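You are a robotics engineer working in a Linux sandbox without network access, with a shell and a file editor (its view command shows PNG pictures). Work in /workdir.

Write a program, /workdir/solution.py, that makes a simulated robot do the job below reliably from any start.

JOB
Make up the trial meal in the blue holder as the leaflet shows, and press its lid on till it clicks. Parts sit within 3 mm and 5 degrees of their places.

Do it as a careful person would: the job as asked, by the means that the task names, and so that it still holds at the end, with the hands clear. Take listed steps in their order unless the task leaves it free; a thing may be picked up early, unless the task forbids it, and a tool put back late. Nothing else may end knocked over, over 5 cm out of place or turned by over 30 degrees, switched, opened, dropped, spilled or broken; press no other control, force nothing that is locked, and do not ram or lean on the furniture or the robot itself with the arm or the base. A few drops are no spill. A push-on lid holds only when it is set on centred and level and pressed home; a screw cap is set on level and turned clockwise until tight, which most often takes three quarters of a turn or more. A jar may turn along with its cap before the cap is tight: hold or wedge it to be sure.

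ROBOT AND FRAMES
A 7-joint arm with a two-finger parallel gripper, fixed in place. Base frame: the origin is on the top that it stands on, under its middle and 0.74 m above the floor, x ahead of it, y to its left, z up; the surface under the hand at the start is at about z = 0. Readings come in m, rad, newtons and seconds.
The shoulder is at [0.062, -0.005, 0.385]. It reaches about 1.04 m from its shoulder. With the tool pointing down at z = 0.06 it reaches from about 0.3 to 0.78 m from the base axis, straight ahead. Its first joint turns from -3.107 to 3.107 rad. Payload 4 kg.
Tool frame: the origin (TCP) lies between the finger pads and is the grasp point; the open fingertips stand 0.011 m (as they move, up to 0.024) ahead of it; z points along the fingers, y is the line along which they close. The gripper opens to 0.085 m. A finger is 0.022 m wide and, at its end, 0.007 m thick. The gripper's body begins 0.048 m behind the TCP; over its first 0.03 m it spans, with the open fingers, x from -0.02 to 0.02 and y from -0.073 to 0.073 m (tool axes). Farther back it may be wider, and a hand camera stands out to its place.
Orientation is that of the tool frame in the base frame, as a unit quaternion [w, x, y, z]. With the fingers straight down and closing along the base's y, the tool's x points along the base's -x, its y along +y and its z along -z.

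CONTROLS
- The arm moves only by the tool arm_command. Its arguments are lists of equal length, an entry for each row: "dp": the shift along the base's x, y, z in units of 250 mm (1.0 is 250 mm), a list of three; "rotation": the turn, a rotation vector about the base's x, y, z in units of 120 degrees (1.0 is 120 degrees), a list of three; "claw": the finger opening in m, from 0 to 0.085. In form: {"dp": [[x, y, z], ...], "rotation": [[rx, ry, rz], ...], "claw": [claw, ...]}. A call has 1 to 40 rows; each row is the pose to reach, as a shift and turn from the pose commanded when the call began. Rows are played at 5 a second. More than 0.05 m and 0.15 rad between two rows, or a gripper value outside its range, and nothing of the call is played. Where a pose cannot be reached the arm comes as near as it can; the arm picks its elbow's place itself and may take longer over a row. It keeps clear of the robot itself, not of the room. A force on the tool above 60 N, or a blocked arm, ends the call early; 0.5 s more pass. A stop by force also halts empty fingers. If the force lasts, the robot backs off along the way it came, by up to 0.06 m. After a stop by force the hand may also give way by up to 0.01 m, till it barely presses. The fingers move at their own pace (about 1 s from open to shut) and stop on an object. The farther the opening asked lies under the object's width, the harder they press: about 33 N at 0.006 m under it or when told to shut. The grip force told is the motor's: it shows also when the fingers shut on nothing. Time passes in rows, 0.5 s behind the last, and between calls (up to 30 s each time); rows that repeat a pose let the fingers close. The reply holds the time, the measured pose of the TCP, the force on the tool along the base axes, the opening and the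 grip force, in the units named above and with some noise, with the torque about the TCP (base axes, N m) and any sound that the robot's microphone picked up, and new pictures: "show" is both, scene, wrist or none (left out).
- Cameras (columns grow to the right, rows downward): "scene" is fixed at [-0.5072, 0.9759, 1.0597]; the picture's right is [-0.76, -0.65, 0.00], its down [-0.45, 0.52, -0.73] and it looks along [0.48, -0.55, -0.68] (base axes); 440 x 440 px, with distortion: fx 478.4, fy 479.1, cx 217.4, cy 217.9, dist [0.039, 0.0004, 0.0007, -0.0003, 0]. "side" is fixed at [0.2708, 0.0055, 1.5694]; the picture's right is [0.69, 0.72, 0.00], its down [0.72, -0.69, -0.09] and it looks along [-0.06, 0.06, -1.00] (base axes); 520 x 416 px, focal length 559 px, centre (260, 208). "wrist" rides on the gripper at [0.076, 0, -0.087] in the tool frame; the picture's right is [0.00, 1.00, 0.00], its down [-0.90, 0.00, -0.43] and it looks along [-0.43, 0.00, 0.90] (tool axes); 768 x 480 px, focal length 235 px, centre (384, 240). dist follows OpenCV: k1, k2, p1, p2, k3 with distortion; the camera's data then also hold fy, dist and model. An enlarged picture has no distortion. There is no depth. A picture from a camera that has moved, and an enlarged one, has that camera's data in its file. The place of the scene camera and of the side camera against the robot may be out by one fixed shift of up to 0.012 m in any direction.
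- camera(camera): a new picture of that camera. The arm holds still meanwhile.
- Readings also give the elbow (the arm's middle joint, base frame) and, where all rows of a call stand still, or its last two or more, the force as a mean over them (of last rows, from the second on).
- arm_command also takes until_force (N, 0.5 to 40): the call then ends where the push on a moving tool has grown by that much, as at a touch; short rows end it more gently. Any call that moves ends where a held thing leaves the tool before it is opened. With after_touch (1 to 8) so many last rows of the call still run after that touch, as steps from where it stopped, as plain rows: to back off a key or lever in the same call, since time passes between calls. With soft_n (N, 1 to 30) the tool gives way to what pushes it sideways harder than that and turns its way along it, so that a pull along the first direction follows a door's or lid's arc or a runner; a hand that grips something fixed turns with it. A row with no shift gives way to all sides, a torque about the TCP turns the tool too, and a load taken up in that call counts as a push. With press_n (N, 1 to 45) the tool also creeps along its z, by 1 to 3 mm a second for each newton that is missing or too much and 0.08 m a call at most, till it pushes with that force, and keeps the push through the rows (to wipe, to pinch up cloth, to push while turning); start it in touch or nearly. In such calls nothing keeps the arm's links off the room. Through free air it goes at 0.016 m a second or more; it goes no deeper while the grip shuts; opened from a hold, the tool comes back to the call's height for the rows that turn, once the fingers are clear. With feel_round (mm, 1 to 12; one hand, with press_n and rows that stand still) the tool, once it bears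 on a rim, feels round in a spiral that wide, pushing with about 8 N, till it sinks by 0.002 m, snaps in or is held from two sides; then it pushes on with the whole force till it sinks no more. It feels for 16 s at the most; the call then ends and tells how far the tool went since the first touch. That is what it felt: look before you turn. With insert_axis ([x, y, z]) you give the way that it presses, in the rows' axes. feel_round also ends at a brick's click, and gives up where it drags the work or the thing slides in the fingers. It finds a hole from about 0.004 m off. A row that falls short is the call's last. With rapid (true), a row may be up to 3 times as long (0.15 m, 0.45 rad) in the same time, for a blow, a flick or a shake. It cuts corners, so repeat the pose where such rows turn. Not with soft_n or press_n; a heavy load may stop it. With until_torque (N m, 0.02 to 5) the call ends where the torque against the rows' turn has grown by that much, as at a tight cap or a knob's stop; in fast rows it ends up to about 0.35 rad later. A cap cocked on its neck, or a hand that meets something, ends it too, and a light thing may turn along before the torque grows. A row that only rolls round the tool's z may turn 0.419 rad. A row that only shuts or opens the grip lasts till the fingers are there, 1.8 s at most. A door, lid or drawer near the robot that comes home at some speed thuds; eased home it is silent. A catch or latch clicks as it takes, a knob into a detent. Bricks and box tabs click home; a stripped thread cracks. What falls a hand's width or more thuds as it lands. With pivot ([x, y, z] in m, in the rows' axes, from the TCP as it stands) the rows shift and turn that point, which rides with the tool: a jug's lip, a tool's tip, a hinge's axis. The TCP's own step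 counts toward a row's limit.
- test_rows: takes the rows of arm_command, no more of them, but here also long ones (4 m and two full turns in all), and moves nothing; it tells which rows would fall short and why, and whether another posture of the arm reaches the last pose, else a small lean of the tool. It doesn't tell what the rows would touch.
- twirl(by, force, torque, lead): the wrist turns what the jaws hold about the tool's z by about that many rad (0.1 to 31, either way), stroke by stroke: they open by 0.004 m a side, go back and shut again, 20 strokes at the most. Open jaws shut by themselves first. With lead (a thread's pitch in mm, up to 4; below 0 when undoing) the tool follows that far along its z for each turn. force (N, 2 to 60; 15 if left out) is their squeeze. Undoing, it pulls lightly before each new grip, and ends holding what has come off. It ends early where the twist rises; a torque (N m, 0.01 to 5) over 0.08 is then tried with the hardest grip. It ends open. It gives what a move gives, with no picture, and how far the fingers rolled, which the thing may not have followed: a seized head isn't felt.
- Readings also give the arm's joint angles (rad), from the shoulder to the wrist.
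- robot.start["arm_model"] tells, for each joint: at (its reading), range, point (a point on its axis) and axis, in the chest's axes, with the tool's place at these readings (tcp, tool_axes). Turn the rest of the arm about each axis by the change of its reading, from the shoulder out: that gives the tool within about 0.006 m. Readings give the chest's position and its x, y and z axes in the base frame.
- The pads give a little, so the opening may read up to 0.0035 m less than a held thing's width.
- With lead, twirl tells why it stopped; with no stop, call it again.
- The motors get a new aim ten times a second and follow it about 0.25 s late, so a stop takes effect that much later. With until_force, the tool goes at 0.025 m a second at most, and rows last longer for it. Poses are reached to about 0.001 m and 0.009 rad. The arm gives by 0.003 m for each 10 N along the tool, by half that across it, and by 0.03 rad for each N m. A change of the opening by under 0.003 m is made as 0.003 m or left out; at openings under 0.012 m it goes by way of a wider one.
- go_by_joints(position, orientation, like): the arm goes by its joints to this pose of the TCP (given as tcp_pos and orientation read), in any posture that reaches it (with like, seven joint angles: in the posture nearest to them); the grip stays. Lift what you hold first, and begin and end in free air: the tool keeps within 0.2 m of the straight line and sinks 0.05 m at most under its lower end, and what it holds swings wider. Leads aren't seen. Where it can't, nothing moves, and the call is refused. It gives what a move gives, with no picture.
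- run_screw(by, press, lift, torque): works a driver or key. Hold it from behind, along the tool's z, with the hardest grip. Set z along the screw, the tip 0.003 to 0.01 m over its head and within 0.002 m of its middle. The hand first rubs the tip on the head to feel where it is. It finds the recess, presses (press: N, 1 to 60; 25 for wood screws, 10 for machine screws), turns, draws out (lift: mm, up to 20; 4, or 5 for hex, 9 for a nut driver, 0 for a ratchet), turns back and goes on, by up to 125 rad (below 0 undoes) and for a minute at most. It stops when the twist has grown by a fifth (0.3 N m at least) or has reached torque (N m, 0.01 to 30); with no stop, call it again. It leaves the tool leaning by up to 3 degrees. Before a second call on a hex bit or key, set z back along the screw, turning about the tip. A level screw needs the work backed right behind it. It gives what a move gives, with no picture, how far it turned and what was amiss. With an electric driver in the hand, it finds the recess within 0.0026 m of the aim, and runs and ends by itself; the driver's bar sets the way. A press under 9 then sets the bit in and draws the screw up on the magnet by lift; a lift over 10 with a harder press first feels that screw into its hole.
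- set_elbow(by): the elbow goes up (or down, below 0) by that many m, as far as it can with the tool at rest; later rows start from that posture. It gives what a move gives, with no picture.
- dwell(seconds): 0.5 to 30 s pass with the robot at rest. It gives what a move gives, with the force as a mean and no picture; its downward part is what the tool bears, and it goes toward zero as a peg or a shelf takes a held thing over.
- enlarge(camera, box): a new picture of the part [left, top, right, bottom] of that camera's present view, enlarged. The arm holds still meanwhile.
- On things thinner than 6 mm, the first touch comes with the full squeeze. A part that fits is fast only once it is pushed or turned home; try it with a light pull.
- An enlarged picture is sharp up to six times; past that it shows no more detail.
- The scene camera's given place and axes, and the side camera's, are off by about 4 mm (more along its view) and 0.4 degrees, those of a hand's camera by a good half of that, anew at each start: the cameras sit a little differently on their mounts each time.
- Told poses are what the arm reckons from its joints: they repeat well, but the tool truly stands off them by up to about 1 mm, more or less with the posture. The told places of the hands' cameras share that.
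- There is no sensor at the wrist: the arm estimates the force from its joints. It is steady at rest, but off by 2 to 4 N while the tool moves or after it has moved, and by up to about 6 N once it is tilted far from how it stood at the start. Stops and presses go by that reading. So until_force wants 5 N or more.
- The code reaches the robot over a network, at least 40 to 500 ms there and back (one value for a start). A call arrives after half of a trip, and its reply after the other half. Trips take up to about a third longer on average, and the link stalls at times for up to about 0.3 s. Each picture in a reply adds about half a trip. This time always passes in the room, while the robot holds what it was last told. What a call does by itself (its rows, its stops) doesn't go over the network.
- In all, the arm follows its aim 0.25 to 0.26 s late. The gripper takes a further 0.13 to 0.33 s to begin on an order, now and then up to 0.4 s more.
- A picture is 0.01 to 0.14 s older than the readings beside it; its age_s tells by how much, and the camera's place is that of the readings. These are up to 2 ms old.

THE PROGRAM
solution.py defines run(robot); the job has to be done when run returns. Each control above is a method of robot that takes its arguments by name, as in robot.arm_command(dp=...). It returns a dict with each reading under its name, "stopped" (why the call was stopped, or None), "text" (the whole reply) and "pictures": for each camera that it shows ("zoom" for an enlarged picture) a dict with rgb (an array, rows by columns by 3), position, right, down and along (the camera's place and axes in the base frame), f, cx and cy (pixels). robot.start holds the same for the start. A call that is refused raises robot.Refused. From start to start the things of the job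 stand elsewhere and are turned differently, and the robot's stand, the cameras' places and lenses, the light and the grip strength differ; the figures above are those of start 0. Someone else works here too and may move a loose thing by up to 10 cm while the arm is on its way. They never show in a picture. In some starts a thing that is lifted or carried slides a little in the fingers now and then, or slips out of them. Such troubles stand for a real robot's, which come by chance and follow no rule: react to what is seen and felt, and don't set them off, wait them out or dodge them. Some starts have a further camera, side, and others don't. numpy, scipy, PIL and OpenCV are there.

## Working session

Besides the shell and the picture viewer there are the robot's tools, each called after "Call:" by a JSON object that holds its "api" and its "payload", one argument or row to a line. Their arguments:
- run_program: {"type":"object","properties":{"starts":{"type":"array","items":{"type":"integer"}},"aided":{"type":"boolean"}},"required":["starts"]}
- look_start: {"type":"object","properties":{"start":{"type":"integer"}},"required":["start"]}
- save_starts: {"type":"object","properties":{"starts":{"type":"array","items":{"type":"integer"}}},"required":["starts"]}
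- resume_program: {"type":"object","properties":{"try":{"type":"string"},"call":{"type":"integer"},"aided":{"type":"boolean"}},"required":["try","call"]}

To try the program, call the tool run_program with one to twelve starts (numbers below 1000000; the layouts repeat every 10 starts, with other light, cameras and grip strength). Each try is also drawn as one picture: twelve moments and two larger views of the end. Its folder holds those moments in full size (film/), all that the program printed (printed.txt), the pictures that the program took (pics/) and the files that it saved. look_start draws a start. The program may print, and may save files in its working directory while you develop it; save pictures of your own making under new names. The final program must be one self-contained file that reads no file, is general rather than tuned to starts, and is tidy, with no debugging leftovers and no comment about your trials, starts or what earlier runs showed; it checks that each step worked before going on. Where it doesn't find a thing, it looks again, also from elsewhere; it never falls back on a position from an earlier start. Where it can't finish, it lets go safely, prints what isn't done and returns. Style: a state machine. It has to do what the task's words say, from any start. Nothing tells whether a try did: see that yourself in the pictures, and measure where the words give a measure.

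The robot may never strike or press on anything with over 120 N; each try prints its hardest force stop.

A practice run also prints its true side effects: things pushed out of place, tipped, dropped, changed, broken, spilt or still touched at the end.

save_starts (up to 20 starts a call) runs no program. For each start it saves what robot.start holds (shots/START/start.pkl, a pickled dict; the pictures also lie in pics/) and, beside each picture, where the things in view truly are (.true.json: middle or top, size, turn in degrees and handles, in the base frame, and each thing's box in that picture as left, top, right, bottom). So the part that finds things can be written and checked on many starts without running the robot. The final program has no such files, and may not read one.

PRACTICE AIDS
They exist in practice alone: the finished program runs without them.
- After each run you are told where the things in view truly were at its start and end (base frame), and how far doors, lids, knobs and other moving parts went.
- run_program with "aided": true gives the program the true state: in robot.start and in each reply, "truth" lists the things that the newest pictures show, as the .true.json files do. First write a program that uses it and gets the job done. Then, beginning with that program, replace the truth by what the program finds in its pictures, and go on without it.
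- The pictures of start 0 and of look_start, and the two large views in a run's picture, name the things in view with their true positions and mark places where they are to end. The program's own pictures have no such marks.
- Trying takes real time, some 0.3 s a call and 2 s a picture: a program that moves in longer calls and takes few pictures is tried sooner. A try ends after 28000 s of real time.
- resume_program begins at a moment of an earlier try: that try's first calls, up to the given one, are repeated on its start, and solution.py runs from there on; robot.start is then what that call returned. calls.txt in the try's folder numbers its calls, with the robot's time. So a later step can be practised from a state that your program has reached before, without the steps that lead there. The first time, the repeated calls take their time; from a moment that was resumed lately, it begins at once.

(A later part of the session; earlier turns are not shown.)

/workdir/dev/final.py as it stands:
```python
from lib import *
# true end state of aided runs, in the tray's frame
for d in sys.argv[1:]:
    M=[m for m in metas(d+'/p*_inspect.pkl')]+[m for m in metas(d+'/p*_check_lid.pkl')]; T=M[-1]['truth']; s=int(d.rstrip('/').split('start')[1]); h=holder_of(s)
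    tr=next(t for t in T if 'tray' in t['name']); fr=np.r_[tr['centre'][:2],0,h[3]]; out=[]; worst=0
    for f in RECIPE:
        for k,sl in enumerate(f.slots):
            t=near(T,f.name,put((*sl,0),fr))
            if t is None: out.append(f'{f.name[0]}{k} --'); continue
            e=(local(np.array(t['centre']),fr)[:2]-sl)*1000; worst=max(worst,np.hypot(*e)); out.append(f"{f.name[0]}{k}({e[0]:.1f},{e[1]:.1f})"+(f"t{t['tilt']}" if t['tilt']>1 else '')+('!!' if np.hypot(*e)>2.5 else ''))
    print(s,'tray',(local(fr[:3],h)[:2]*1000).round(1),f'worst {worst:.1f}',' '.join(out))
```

Call:
{"api": "run_program", "payload": {
  "starts": [134,137,138,139,144,148,140],
  "aided": true
}}

```text
start 134: the program ran to its end; ended at 1098 s after 533 calls; force stops 0; side effects: none; picture: runs/045_start134/film.png
truly, at the start (base frame, m): four-part tray middle [0.327, 0.353, 0.019], turned -177.0 degrees; frozen meatball middle [0.079, 0.238, 0.015], turned -180.0 degrees; frozen meatball middle [-0.002, 0.465, 0.015], turned 32.0 degrees; frozen meatball middle [0.342, 0.703, 0.015], turned 86.0 degrees; frozen meatball middle [0.455, 0.595, 0.015], turned 158.0 degrees; frozen meatball middle [0.13, 0.362, 0.015], turned 72.0 degrees; frozen meatball middle [0.055, 0.509, 0.015], turned 114.0 degrees; gravy pellet middle [0.21, -0.288, 0.02], turned 18.0 degrees; gravy pellet middle [0.236, -0.379, 0.01], turned -77.0 degrees; gravy pellet middle [0.257, -0.271, 0.02], turned 89.0 degrees; rice portion middle [0.516, -0.226, 0.012], turned -51.0 degrees; rice portion middle [0.195, -0.212, 0.022], turned -124.0 degrees; pea portion middle [0.326, -0.371, 0.011], turned 70.0 degrees; pea portion middle [0.342, -0.264, 0.021], turned -51.0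 degrees; pea portion middle [0.387, 0.051, 0.011], turned 107.0 degrees; clear lid middle [0.293, -0.075, 0.013], turned -6.0 degrees
truly, at the end (base frame, m): four-part tray middle [0.241, 0.15, 0.027], turned -90.0 degrees; frozen meatball middle [0.279, 0.166, 0.027], turned 90.0 degrees; frozen meatball middle [0.245, 0.164, 0.027], turned -14.0 degrees; frozen meatball middle [0.245, 0.233, 0.027], turned 119.0 degrees; frozen meatball middle [0.278, 0.232, 0.027], turned 108.0 degrees; frozen meatball middle [0.279, 0.198, 0.027], turned 54.0 degrees; frozen meatball middle [0.246, 0.198, 0.027], turned 70.0 degrees; gravy pellet middle [0.204, 0.232, 0.021], turned 64.0 degrees; gravy pellet middle [0.205, 0.166, 0.021], turned -2.0 degrees; gravy pellet middle [0.205, 0.199, 0.021], turned 150.0 degrees; rice portion middle [0.268, 0.119, 0.024], turned -6.0 degrees; rice portion middle [0.215, 0.119, 0.024], turned -49.0 degrees; pea portion middle [0.242, 0.07, 0.023], turned -171.0 degrees; pea portion middle [0.277, 0.069, 0.023], turned 63.0 degrees; pea portion middle [0.204, 0.067, 0.023], turned 106.0 degrees; clear lid middle [0.241, 0.15, 0.052], turned 90.0 degrees
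fetch_food: a meatball is not where it was
looking for the gravy pellet
The meal is made up and closed.

start 137: the program ran to its end; ended at 1394 s after 634 calls; force stops 0; side effects: none; picture: runs/045_start137/film.png
truly, at the start (base frame, m): four-part tray middle [0.506, 0.099, 0.019], turned 131.0 degrees; frozen meatball middle [0.669, 0.188, 0.025], turned -25.0 degrees; frozen meatball middle [0.334, 0.177, 0.015], turned -89.0 degrees; frozen meatball middle [0.656, 0.408, 0.015], turned 153.0 degrees; frozen meatball middle [0.591, 0.198, 0.025], turned -88.0 degrees; frozen meatball middle [0.697, 0.338, 0.015], turned -96.0 degrees; frozen meatball middle [0.728, -0.046, 0.015], turned -5.0 degrees; gravy pellet middle [0.172, -0.371, 0.02], turned 22.0 degrees; gravy pellet middle [0.043, -0.253, 0.02], turned -145.0 degrees; rice portion middle [0.253, -0.497, 0.012], turned -90.0 degrees; rice portion middle [0.176, -0.554, 0.012], turned 14.0 degrees; pea portion middle [0.299, -0.388, 0.011], turned -165.0 degrees; pea portion middle [0.195, -0.452, 0.011], turned 112.0 degrees; pea portion middle [-0.085, -0.407, 0.011], turned -160.0 degrees; clear lid middle [0.176, -0.212, 0.013], turned -43.0 degrees; leaflet middle [0.55, -0.228, 0.133], turned -130.0 degrees
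truly, at the end (base frame, m): four-part tray middle [0.311, -0.029, 0.027], turned -135.0 degrees; frozen meatball middle [0.325, -0.021, 0.026], turned -83.0 degrees; frozen meatball middle [0.372, -0.021, 0.027], turned -97.0 degrees; frozen meatball middle [0.372, 0.026, 0.027], turned 166.0 degrees; frozen meatball middle [0.349, 0.003, 0.027], turned -113.0 degrees; frozen meatball middle [0.396, 0.002, 0.027], turned -170.0 degrees; frozen meatball middle [0.349, -0.045, 0.027], turned -115.0 degrees; gravy pellet middle [0.297, 0.008, 0.021], turned -21.0 degrees; gravy pellet middle [0.321, 0.032, 0.021], turned 54.0 degrees; gravy pellet middle [0.344, 0.055, 0.021], turned -92.0 degrees; rice portion middle [0.308, -0.07, 0.024], turned -74.0 degrees; rice portion middle [0.27, -0.032, 0.024], turned 43.0 degrees; pea portion middle [0.254, -0.086, 0.023], turned -61.0 degrees; pea portion middle [0.228, -0.06, 0.023], turned -114.0 degrees; pea portion middle [0.281, -0.11, 0.023], turned -5.0 degrees; clear lid middle [0.311, -0.029, 0.052], turned 45.0 degrees
place_food: stopped in row 5: the held thing left the tool; the commanded pose is now the measured one
fetch_food: a gravy pellet is not where it was
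The meal is made up and closed.

start 138: the program ran to its end; ended at 997 s after 478 calls; force stops 0; side effects: none; picture: runs/045_start138/film.png
truly, at the start (base frame, m): four-part tray middle [0.28, 0.376, 0.019], turned -179.0 degrees; frozen meatball middle [0.506, 0.662, 0.015], turned -156.0 degrees; frozen meatball middle [0.503, 0.465, 0.015], turned -142.0 degrees; frozen meatball middle [0.411, 0.486, 0.025], turned -13.0 degrees; frozen meatball middle [0.251, 0.509, 0.025], turned 50.0 degrees; frozen meatball middle [0.076, 0.288, 0.015], turned -37.0 degrees; frozen meatball middle [0.193, 0.528, 0.015], turned -118.0 degrees; gravy pellet middle [0.342, -0.349, 0.01], turned 150.0 degrees; gravy pellet middle [0.248, -0.335, 0.01], turned -173.0 degrees; gravy pellet middle [0.249, -0.27, 0.02], turned -14.0 degrees; rice portion middle [0.458, -0.302, 0.012], turned -170.0 degrees; rice portion middle [0.114, -0.345, 0.012], turned -52.0 degrees; pea portion middle [0.275, -0.21, 0.021], turned 53.0 degrees; pea portion middle [0.509, -0.164, 0.011], turned 55.0 degrees; pea portion middle [0.382, 0.126, 0.011], turned -133.0 degrees; clear lid middle [0.29, -0.067, 0.013], turned -4.0 degrees
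truly, at the end (base frame, m): four-part tray middle [0.241, 0.149, 0.027], turned -90.0 degrees; frozen meatball middle [0.245, 0.232, 0.027], turned 84.0 degrees; frozen meatball middle [0.278, 0.232, 0.027], turned 129.0 degrees; frozen meatball middle [0.278, 0.199, 0.027], turned 19.0 degrees; frozen meatball middle [0.244, 0.198, 0.027], turned 18.0 degrees; frozen meatball middle [0.278, 0.165, 0.027], turned -126.0 degrees; frozen meatball middle [0.243, 0.166, 0.027], turned -147.0 degrees; gravy pellet middle [0.205, 0.199, 0.021], turned -152.0 degrees; gravy pellet middle [0.205, 0.164, 0.021], turned -102.0 degrees; gravy pellet middle [0.204, 0.231, 0.021], turned 11.0 degrees; rice portion middle [0.268, 0.119, 0.024], turned -126.0 degrees; rice portion middle [0.214, 0.118, 0.024], turned 49.0 degrees; pea portion middle [0.204, 0.07, 0.023], turned 151.0 degrees; pea portion middle [0.239, 0.069, 0.023], turned 148.0 degrees; pea portion middle [0.278, 0.07, 0.023], turned -90.0 degrees; clear lid middle [0.241, 0.149, 0.052], turned 90.0 degrees
The meal is made up and closed.

start 139: the program ran to its end; ended at 1385 s after 649 calls; force stops 0; side effects: none; picture: runs/045_start139/film.png
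truly, at the start (base frame, m): four-part tray middle [0.583, 0.169, 0.019], turned 134.0 degrees; frozen meatball middle [0.323, 0.288, 0.015], turned 148.0 degrees; frozen meatball middle [0.815, 0.319, 0.015], turned -123.0 degrees; frozen meatball middle [0.358, 0.19, 0.015], turned -64.0 degrees; frozen meatball middle [0.651, 0.271, 0.025], turned 128.0 degrees; frozen meatball middle [0.544, 0.372, 0.015], turned -83.0 degrees; frozen meatball middle [0.721, 0.228, 0.025], turned 137.0 degrees; gravy pellet middle [0.008, -0.362, 0.01], turned 80.0 degrees; gravy pellet middle [0.334, -0.333, 0.01], turned -104.0 degrees; gravy pellet middle [0.045, -0.243, 0.02], turned -10.0 degrees; rice portion middle [0.24, -0.457, 0.012], turned 137.0 degrees; rice portion middle [0.072, -0.16, 0.022], turned -71.0 degrees; pea portion middle [0.123, -0.335, 0.021], turned -46.0 degrees; pea portion middle [0.167, -0.306, 0.021], turned -137.0 degrees; pea portion middle [0.125, -0.421, 0.011], turned -138.0 degrees; clear lid middle [0.261, -0.171, 0.013], turned -45.0 degrees
truly, at the end (base frame, m): four-part tray middle [0.382, 0.041, 0.027], turned -135.0 degrees; frozen meatball middle [0.395, 0.051, 0.026], turned 144.0 degrees; frozen meatball middle [0.442, 0.097, 0.027], turned -104.0 degrees; frozen meatball middle [0.419, 0.073, 0.027], turned -94.0 degrees; frozen meatball middle [0.421, 0.026, 0.027], turned 62.0 degrees; frozen meatball middle [0.443, 0.05, 0.027], turned -62.0 degrees; frozen meatball middle [0.468, 0.073, 0.027], turned 64.0 degrees; gravy pellet middle [0.414, 0.124, 0.021], turned 142.0 degrees; gravy pellet middle [0.39, 0.102, 0.021], turned -90.0 degrees; gravy pellet middle [0.367, 0.078, 0.021], turned 36.0 degrees; rice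 portion middle [0.378, 0.0, 0.024], turned -177.0 degrees; rice portion middle [0.34, 0.038, 0.024], turned -11.0 degrees; pea portion middle [0.351, -0.041, 0.023], turned 92.0 degrees; pea portion middle [0.299, 0.01, 0.023], turned 15.0 degrees; pea portion middle [0.325, -0.015, 0.023], turned -7.0 degrees; clear lid middle [0.382, 0.041, 0.052], turned 45.0 degrees
fetch_food: stopped in row 6: the held thing left the tool; the commanded pose is now the measured one
The meal is made up and closed.

start 144: the program ran to its end; ended at 1473 s after 692 calls; force stops 0; side effects: none; picture: runs/045_start144/film.png
truly, at the start (base frame, m): four-part tray middle [0.327, 0.353, 0.019], turned -177.0 degrees; frozen meatball middle [0.079, 0.238, 0.015], turned -180.0 degrees; frozen meatball middle [-0.002, 0.465, 0.015], turned 32.0 degrees; frozen meatball middle [0.342, 0.703, 0.015], turned 86.0 degrees; frozen meatball middle [0.455, 0.595, 0.015], turned 158.0 degrees; frozen meatball middle [0.13, 0.362, 0.015], turned 72.0 degrees; frozen meatball middle [0.055, 0.509, 0.015], turned 114.0 degrees; gravy pellet middle [0.21, -0.288, 0.02], turned 18.0 degrees; gravy pellet middle [0.236, -0.379, 0.01], turned -77.0 degrees; gravy pellet middle [0.257, -0.271, 0.02], turned 89.0 degrees; rice portion middle [0.516, -0.226, 0.012], turned -51.0 degrees; rice portion middle [0.195, -0.212, 0.022], turned -124.0 degrees; pea portion middle [0.326, -0.371, 0.011], turned 70.0 degrees; pea portion middle [0.342, -0.264, 0.021], turned -51.0 degrees; pea portion middle [0.387, 0.051, 0.011], turned 107.0 degrees; clear lid middle [0.293, -0.075, 0.013], turned -6.0 degrees
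truly, at the end (base frame, m): four-part tray middle [0.241, 0.149, 0.027], turned -90.0 degrees; frozen meatball middle [0.279, 0.165, 0.027], turned 90.0 degrees; frozen meatball middle [0.245, 0.165, 0.027], turned -14.0 degrees; frozen meatball middle [0.245, 0.232, 0.027], turned 119.0 degrees; frozen meatball middle [0.278, 0.233, 0.027], turned 109.0 degrees; frozen meatball middle [0.279, 0.198, 0.027], turned 53.0 degrees; frozen meatball middle [0.245, 0.199, 0.027], turned 70.0 degrees; gravy pellet middle [0.205, 0.23, 0.021], turned 64.0 degrees; gravy pellet middle [0.205, 0.164, 0.021], turned -2.0 degrees; gravy pellet middle [0.205, 0.197, 0.021], turned 150.0 degrees; rice portion middle [0.268, 0.118, 0.024], turned -5.0 degrees; rice portion middle [0.214, 0.118, 0.024], turned -48.0 degrees; pea portion middle [0.241, 0.068, 0.023], turned -171.0 degrees; pea portion middle [0.278, 0.069, 0.023], turned 69.0 degrees; pea portion middle [0.206, 0.072, 0.023], turned 103.0 degrees; clear lid middle [0.241, 0.149, 0.052], turned 90.0 degrees
looking for the gravy pellet
The meal is made up and closed.

start 148: the program ran to its end; ended at 3739 s after 1581 calls; force stops 0; side effects: meal peas broken; picture: runs/045_start148/film.png
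truly, at the start (base frame, m): four-part tray middle [0.28, 0.376, 0.019], turned -179.0 degrees; frozen meatball middle [0.505, 0.663, 0.015], turned -156.0 degrees; frozen meatball middle [0.503, 0.466, 0.015], turned -142.0 degrees; frozen meatball middle [0.411, 0.486, 0.025], turned -13.0 degrees; frozen meatball middle [0.251, 0.51, 0.025], turned 50.0 degrees; frozen meatball middle [0.076, 0.288, 0.015], turned -37.0 degrees; frozen meatball middle [0.193, 0.529, 0.015], turned -118.0 degrees; gravy pellet middle [0.343, -0.349, 0.01], turned 150.0 degrees; gravy pellet middle [0.248, -0.335, 0.01], turned -173.0 degrees; gravy pellet middle [0.249, -0.27, 0.02], turned -14.0 degrees; rice portion middle [0.458, -0.302, 0.012], turned -170.0 degrees; rice portion middle [0.114, -0.345, 0.012], turned -52.0 degrees; pea portion middle [0.276, -0.21, 0.021], turned 53.0 degrees; pea portion middle [0.509, -0.164, 0.011], turned 55.0 degrees; pea portion middle [0.381, 0.126, 0.011], turned -133.0 degrees; clear lid middle [0.291, -0.067, 0.013], turned -4.0 degrees
truly, at the end (base frame, m): four-part tray middle [0.24, 0.15, 0.027], turned -90.0 degrees; frozen meatball middle [0.245, 0.233, 0.027], turned 86.0 degrees; frozen meatball middle [0.278, 0.232, 0.027], turned 137.0 degrees; frozen meatball middle [0.278, 0.199, 0.027], turned 18.0 degrees; frozen meatball middle [0.244, 0.166, 0.027], turned 7.0 degrees; frozen meatball middle [0.278, 0.165, 0.027], turned -127.0 degrees; frozen meatball middle [0.244, 0.199, 0.027], turned -147.0 degrees; gravy pellet middle [0.205, 0.199, 0.022], turned -48.0 degrees; gravy pellet middle [0.205, 0.166, 0.022], turned -115.0 degrees; gravy pellet middle [0.204, 0.232, 0.022], turned 14.0 degrees; rice portion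 middle [0.267, 0.119, 0.024], turned -156.0 degrees; rice portion middle [0.214, 0.119, 0.024], turned 50.0 degrees; pea portion middle [0.204, 0.069, 0.023], turned 170.0 degrees; pea portion middle [0.277, 0.07, 0.023], turned 145.0 degrees; pea portion middle [0.382, 0.125, 0.011], turned -134.0 degrees; clear lid middle [0.29, -0.067, 0.013], turned -4.0 degrees
place_food: stopped in row 10: the held thing left the tool; the commanded pose is now the measured one
place_food: stopped in row 17: the held thing left the tool; the commanded pose is now the measured one
fetch_food: stopped in row 1: the held thing left the tool; the commanded pose is now the measured one
fetch_food: the fingers did not shut on a pea portion
fetch_food: the fingers did not shut on a pea portion
fetch_food: the fingers did not shut on a pea portion
fetch_food: the fingers did not shut on a pea portion
fetch_food: the fingers did not shut on a pea portion
fetch_food: the fingers did not shut on a pea portion
fetch_food: the fingers did not shut on a pea portion
fetch_food: the fingers did not shut on a pea portion
fetch_food: the fingers did not shut on a pea portion
fetch_food: the fingers did not shut on a pea portion
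fetch_food: the fingers did not shut on a pea portion
fetch_food: the fingers did not shut on a pea portion
fetch_food: the fingers did not shut on a pea portion
fetch_food: the fingers did not shut on a pea portion
fetch_food: the fingers did not shut on a pea portion
fetch_food: the fingers did not shut on a pea portion
fetch_food: the fingers did not shut on a pea portion
fetch_food: the fingers did not shut on a pea portion
fetch_food: the fingers did not shut on a pea portion
fetch_food: the fingers did not shut on a pea portion
fetch_food: the fingers did not shut on a pea portion
fetch_food: the fingers did not shut on a pea portion
fetch_food: the fingers did not shut on a pea portion
fetch_food: the fingers did not shut on a pea portion
fetch_food: the fingers did not shut on a pea portion
fetch_food: the fingers did not shut on a pea portion
fetch_food: the fingers did not shut on a pea portion
Not done: a pea portion is missing; the lid is not pressed home.

start 140: the program ran to its end; ended at 1694 s after 784 calls; force stops 0; side effects: none; picture: runs/045_start140/film.png
truly, at the start (base frame, m): four-part tray middle [0.199, 0.423, 0.019], turned 1.0 degrees; frozen meatball middle [0.106, 0.678, 0.025], turned 57.0 degrees; frozen meatball middle [0.127, 0.619, 0.025], turned 115.0 degrees; frozen meatball middle [0.354, 0.442, 0.015], turned -57.0 degrees; frozen meatball middle [0.418, 0.423, 0.015], turned 11.0 degrees; frozen meatball middle [0.011, 0.453, 0.015], turned 4.0 degrees; frozen meatball middle [0.509, 0.543, 0.015], turned -48.0 degrees; gravy pellet middle [0.472, -0.136, 0.01], turned -159.0 degrees; gravy pellet middle [0.43, -0.189, 0.01], turned 180.0 degrees; gravy pellet middle [0.313, -0.138, 0.02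], turned 14.0 degrees; rice portion middle [0.341, -0.268, 0.02], turned -29.0 degrees; rice portion middle [0.057, -0.2, 0.012], turned -4.0 degrees; pea portion middle [0.173, -0.313, 0.011], turned 148.0 degrees; pea portion middle [0.455, -0.242, 0.011], turned -39.0 degrees; pea portion middle [0.222, -0.198, 0.021], turned 121.0 degrees; clear lid middle [0.3, -0.02, 0.013], turned 0.0 degrees
truly, at the end (base frame, m): four-part tray middle [0.241, 0.199, 0.027], turned -90.0 degrees; frozen meatball middle [0.244, 0.248, 0.027], turned 8.0 degrees; frozen meatball middle [0.244, 0.215, 0.026], turned 168.0 degrees; frozen meatball middle [0.278, 0.215, 0.027], turned -115.0 degrees; frozen meatball middle [0.278, 0.281, 0.027], turned -19.0 degrees; frozen meatball middle [0.278, 0.249, 0.027], turned 6.0 degrees; frozen meatball middle [0.244, 0.281, 0.027], turned -4.0 degrees; gravy pellet middle [0.204, 0.248, 0.021], turned -144.0 degrees; gravy pellet middle [0.204, 0.283, 0.021], turned -172.0 degrees; gravy pellet middle [0.204, 0.215, 0.021], turned 45.0 degrees; rice portion middle [0.267, 0.168, 0.024], turned 86.0 degrees; rice portion middle [0.213, 0.169, 0.024], turned 100.0 degrees; pea portion middle [0.276, 0.118, 0.023], turned -66.0 degrees; pea portion middle [0.241, 0.118, 0.023], turned 75.0 degrees; pea portion middle [0.204, 0.119, 0.023], turned -114.0 degrees; clear lid middle [0.241, 0.199, 0.052], turned 90.0 degrees
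fetch_food: stopped in row 6: the held thing left the tool; the commanded pose is now the measured one
fetch_food: the fingers did not shut on a gravy pellet
place_food: stopped in row 14: the held thing left the tool; the commanded pose is now the measured one
looking for the pea portion
The meal is made up and closed.
```

```bash
cd /workdir; python3 dev/final.py runs/045_start1* 2>&1 | cut -c1-34; python3 dev/final.py runs/045_start1* | grep -o '[a-z][0-9]([-0-9.,]*)[t0-9]*!!'; n=$(grep -n "row 1: the held" runs/045_start148/log.txt | head -1 | cut -d: -f1); sed -n "$((n-22)),$((n+3))p" runs/045_start148/log.txt | cut -c1-230; grep -m3 -B14 "did not shut on a pea" runs/045_start148/log.txt | grep -E "STATE|arm|ident" | cut -c1-150 | head -12; grep "pea portion \[" runs/045_start148/log.txt | cut -c1-150 | sed -n '1,14p'
```

```text
134 tray [0. 1.] worst 3.1 m0(-0.7
137 tray [0.6 0.4] worst 1.5 m0(0.
138 tray [1. 1.] worst 2.4 m0(-0.7
139 tray [0.8 1.1] worst 2.0 m0(0.
140 tray [1. 1.] worst 2.0 m0(0.3,
144 tray [1. 1.] worst 3.3 m0(-0.7
148 tray [0. 0.] worst 36.0 m0(-0.
p0(3.0,-0.7)!!
p0(-3.0,1.3)!!
p2(1.0,-36.0)!!
 955.5  cpu 11.5
 955.5 STATE place_food ('gravy pellet', array([0.3695, 0.2501, 0.    ]))
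 958.1   #402 arm 9  [0.2089, 0.1996, 0.0929] w 0.0264 9.8 F [-0.4, 0.2, -1.0] q [1.16, 0.74, 0.5, 2.36, -0.97, 0.52, 0.46]   
 958.1    carry_food off [0.0, 0.0] drop 11.5 hd 105 lean 12
 958.1   #403 PIC p0403_place_food
 958.1    slide 0.3
 960.9   #404 arm 7 {'until_force': 6.0} [0.2086, 0.1995, 0.0579] w 0.0264 9.3 F [-0.7, 0.6, -0.5] q [1.07, 0.83, 0.36, 2.35, -1.13, 0.41, 0.6]   
 962.6   #405 arm 3  [0.2085, 0.1995, 0.0581] w 0.0336 0.1 F [-0.7, 0.7, -0.4] q [1.07, 0.83, 0.36, 2.35, -1.13, 0.41, 0.6]   
 964.5   #406 arm 5  [0.2084, 0.1996, 0.093] w 0.0336 0.0 F [-1.2, 0.5, -1.1] q [1.17, 0.74, 0.5, 2.35, -0.97, 0.53, 0.46]   
 964.5 STATE inspect ('gravy pellet', array([0.3695, 0.2501, 0.    ]))
 969.3   #407 arm 9  [0.165, 0.1493, 0.2806] w 0.0336 0.1 F [-1.3, 1.6, -0.8] q [0.99, -0.12, 0.04, 2.43, 0.0, 0.83, -0.96]   
 969.3   #408 PIC p0408_inspect
 969.3  tray [0.2 0.4] -0.1 err [-0.5 -0.3] z 0.008 tilt 0 yaw -90.0
 969.3  inside 9 m0[-0.3, -0.4] m1[0.0, 0.1] m2[0.5, 0.6] m3[-0.4, 0.1] m4[-0.2, -0.6] m5[-0.1, -0.6] g0[0.9, 0.0] g1[-0.0, 0.8] g2[0.1, 0.2]
 969.3 STATE fetch_food ('rice portion', array([ 0.1108, -0.3478,  0.    ]))
 975.2   #409 arm 22  [0.1111, -0.272, 0.113] w 0.0336 0.1 F [-0.5, -0.4, -0.2] q [-1.23, 0.6, 0.21, 2.42, -0.68, 0.18, 0.5]   
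 975.2   #410 PIC p0410_fetch_food
 980.1   #411 arm 6  [0.1144, -0.3506, 0.0885] w 0.0628 0.2 F [-1.3, 0.2, -0.1] q [-1.16, 0.86, 0.42, 1.9, -0.48, 0.79, 0.33]   
 980.1   #412 PIC p0412_fetch_food
 984.3   #413 arm 4  [0.1148, -0.3506, 0.0664] w 0.0628 0.0 F [-1.2, 0.1, 0.6] q [-1.18, 0.9, 0.4, 1.9, -0.51, 0.74, 0.35]   
 986.3   #414 arm 6 {'until_force': 6.0} [0.115, -0.3511, 0.0372] w 0.0628 0.1 F [0.2, 0.2, -0.1] q [-1.2, 0.97, 0.37, 1.89, -0.54, 0.69, 0.37]   
 989.0   #415 arm 3  [0.1151, -0.3514, 0.0379] w 0.0428 27.8 F [0.1, 0.3, 0.8] q [-1.2, 0.97, 0.37, 1.89, -0.54, 0.69, 0.36]   
 989.9   #416 arm 6  [0.1149, -0.3509, 0.0431] w 0.0436 4.2 F [-2.1, -0.3, -1.6] q [-1.18, 0.96, 0.39, 1.89, -0.55, 0.7, 0.38] stopped in row 1: the held thing left the tool; the commanded pose is   
 989.9 TROUBLE fetch_food stopped in row 1: the held thing left the tool; the commanded pose is now the measured one
 989.9  piece [ 0.1145 -0.3451  0.    ] [0. 0.] err [-0.5 -0.1] z 0.002 tilt 0 yaw -53.0 grip 0.0436 4.2 lean 16 foot [0.0044 0.     0.0382]
 989.9  cpu 4.7
1185.0   #501 arm 23  [0.3167, 0.1501, 0.2316] w 0.0348 0.0 F [-0.6, 0.6, -0.9] q [-0.3, 0.49, -1.1, 2.21, 0.63, 0.79, 1.93]   
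1185.0 STATE fetch_food ('pea portion', array([0.3827, 0.1251, 0.    ]))
1194.2   #504 arm 20  [0.3446, 0.0592, 0.1125] w 0.0348 0.2 F [-1.1, 0.6, 0.0] q [0.38, 0.61, 0.24, 2.38, -0.65, 0.21, 1.5]   
1200.3   #506 arm 7  [0.3867, 0.1317, 0.0912] w 0.0468 0.1 F [-1.1, 1.0, -0.8] q [0.92, 0.95, 0.69, 1.86, -0.52, 0.89, 0.83]   
1205.8   #508 arm 4  [0.387, 0.1316, 0.0614] w 0.0468 0.0 F [-0.1, 0.6, -0.4] q [0.9, 1.01, 0.65, 1.86, -0.56, 0.83, 0.84]   
1207.8   #509 arm 6 {'until_force': 6.0} [0.3867, 0.1318, 0.0337] w 0.0468 0.1 F [-1.5, 1.2, -0.6] q [0.88, 1.07, 0.62, 1.85, -0.61, 0.79, 0.86]   
1210.5   #510 arm 3  [0.3868, 0.1318, 0.034] w 0.0288 0.1 F [-1.1, 1.8, -1.1] q [0.88, 1.07, 0.62, 1.85, -0.61, 0.79, 0.86] stopped in row 3: the held
1211.9   #511 arm 3  [0.3869, 0.1318, 0.0341] w 0.0288 0.1 F [-1.2, 1.1, -1.4] q [0.88, 1.06, 0.62, 1.85, -0.61, 0.79, 0.87]   
1353.0   #572 arm 6  [0.301, 0.0753, 0.0808] w 0.0852 0.1 F [-0.9, 1.3, -1.1] q [1.1, 0.87, 0.53, 2.32, -0.16, 0.3, 1.1]   
1353.0 STATE inspect ('pea portion', array([0.2529, 0.0687, 0.012 ]))
1357.0   #573 arm 16  [0.3156, 0.1494, 0.2308] w 0.0852 0.1 F [-1.0, 1.2, -0.9] q [0.38, 0.27, -0.17, 2.23, 0.08, 0.65, 2.54]   
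1357.0 STATE fetch_food ('pea portion', array([0.3827, 0.1251, 0.    ]))
  81.3     pea portion [ 0.2782 -0.2125  0.    ] 0.105 err [ 2.2 -2.5] z 0.01 tilt 0 yaw 53.0
  81.3     pea portion [ 0.5106 -0.1622  0.    ] 0.099 err [1.6 1.8] z 0.0 tilt 0 yaw 55.0
  81.3     pea portion [0.3827 0.1251 0.    ] 0.095 err [ 1.7 -0.9] z 0.0 tilt 0 yaw -133.0
 562.3     pea portion [ 0.2782 -0.2125  0.    ] 0.106 err [ 2.2 -2.5] z 0.01 tilt 0 yaw 53.0
 562.3     pea portion [ 0.5106 -0.1622  0.    ] 0.099 err [1.6 1.8] z 0.0 tilt 0 yaw 55.0
 562.3     pea portion [0.3827 0.1251 0.    ] 0.095 err [ 1.7 -0.9] z 0.0 tilt 0 yaw -133.0
 801.8     pea portion [ 0.2782 -0.2125  0.    ] 0.107 err [ 2.2 -2.5] z 0.01 tilt 0 yaw 53.0
 801.8     pea portion [ 0.5106 -0.1622  0.    ] 0.098 err [1.6 1.8] z 0.0 tilt 0 yaw 55.0
 801.8     pea portion [0.3827 0.1251 0.    ] 0.095 err [ 1.7 -0.9] z 0.0 tilt 0 yaw -133.0
1275.5     pea portion [ 0.5106 -0.1622  0.    ] 0.098 err [1.6 1.8] z 0.0 tilt 0 yaw 55.0
1275.5     pea portion [0.3827 0.1251 0.    ] 0.087 err [ 1.7 -0.9] z 0.0 tilt 0 yaw -134.0
1442.3     pea portion [0.3827 0.1251 0.    ] 0.088 err [ 1.7 -0.9] z 0.0 tilt 0 yaw -134.0
1537.8     pea portion [0.3827 0.1251 0.    ] 0.088 err [ 0.7 -0.9] z 0.0 tilt 0 yaw -134.0
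1636.0     pea portion [0.3827 0.1251 0.    ] 0.086 err [ 0.7 -0.9] z 0.0 tilt 0 yaw -134.0
```

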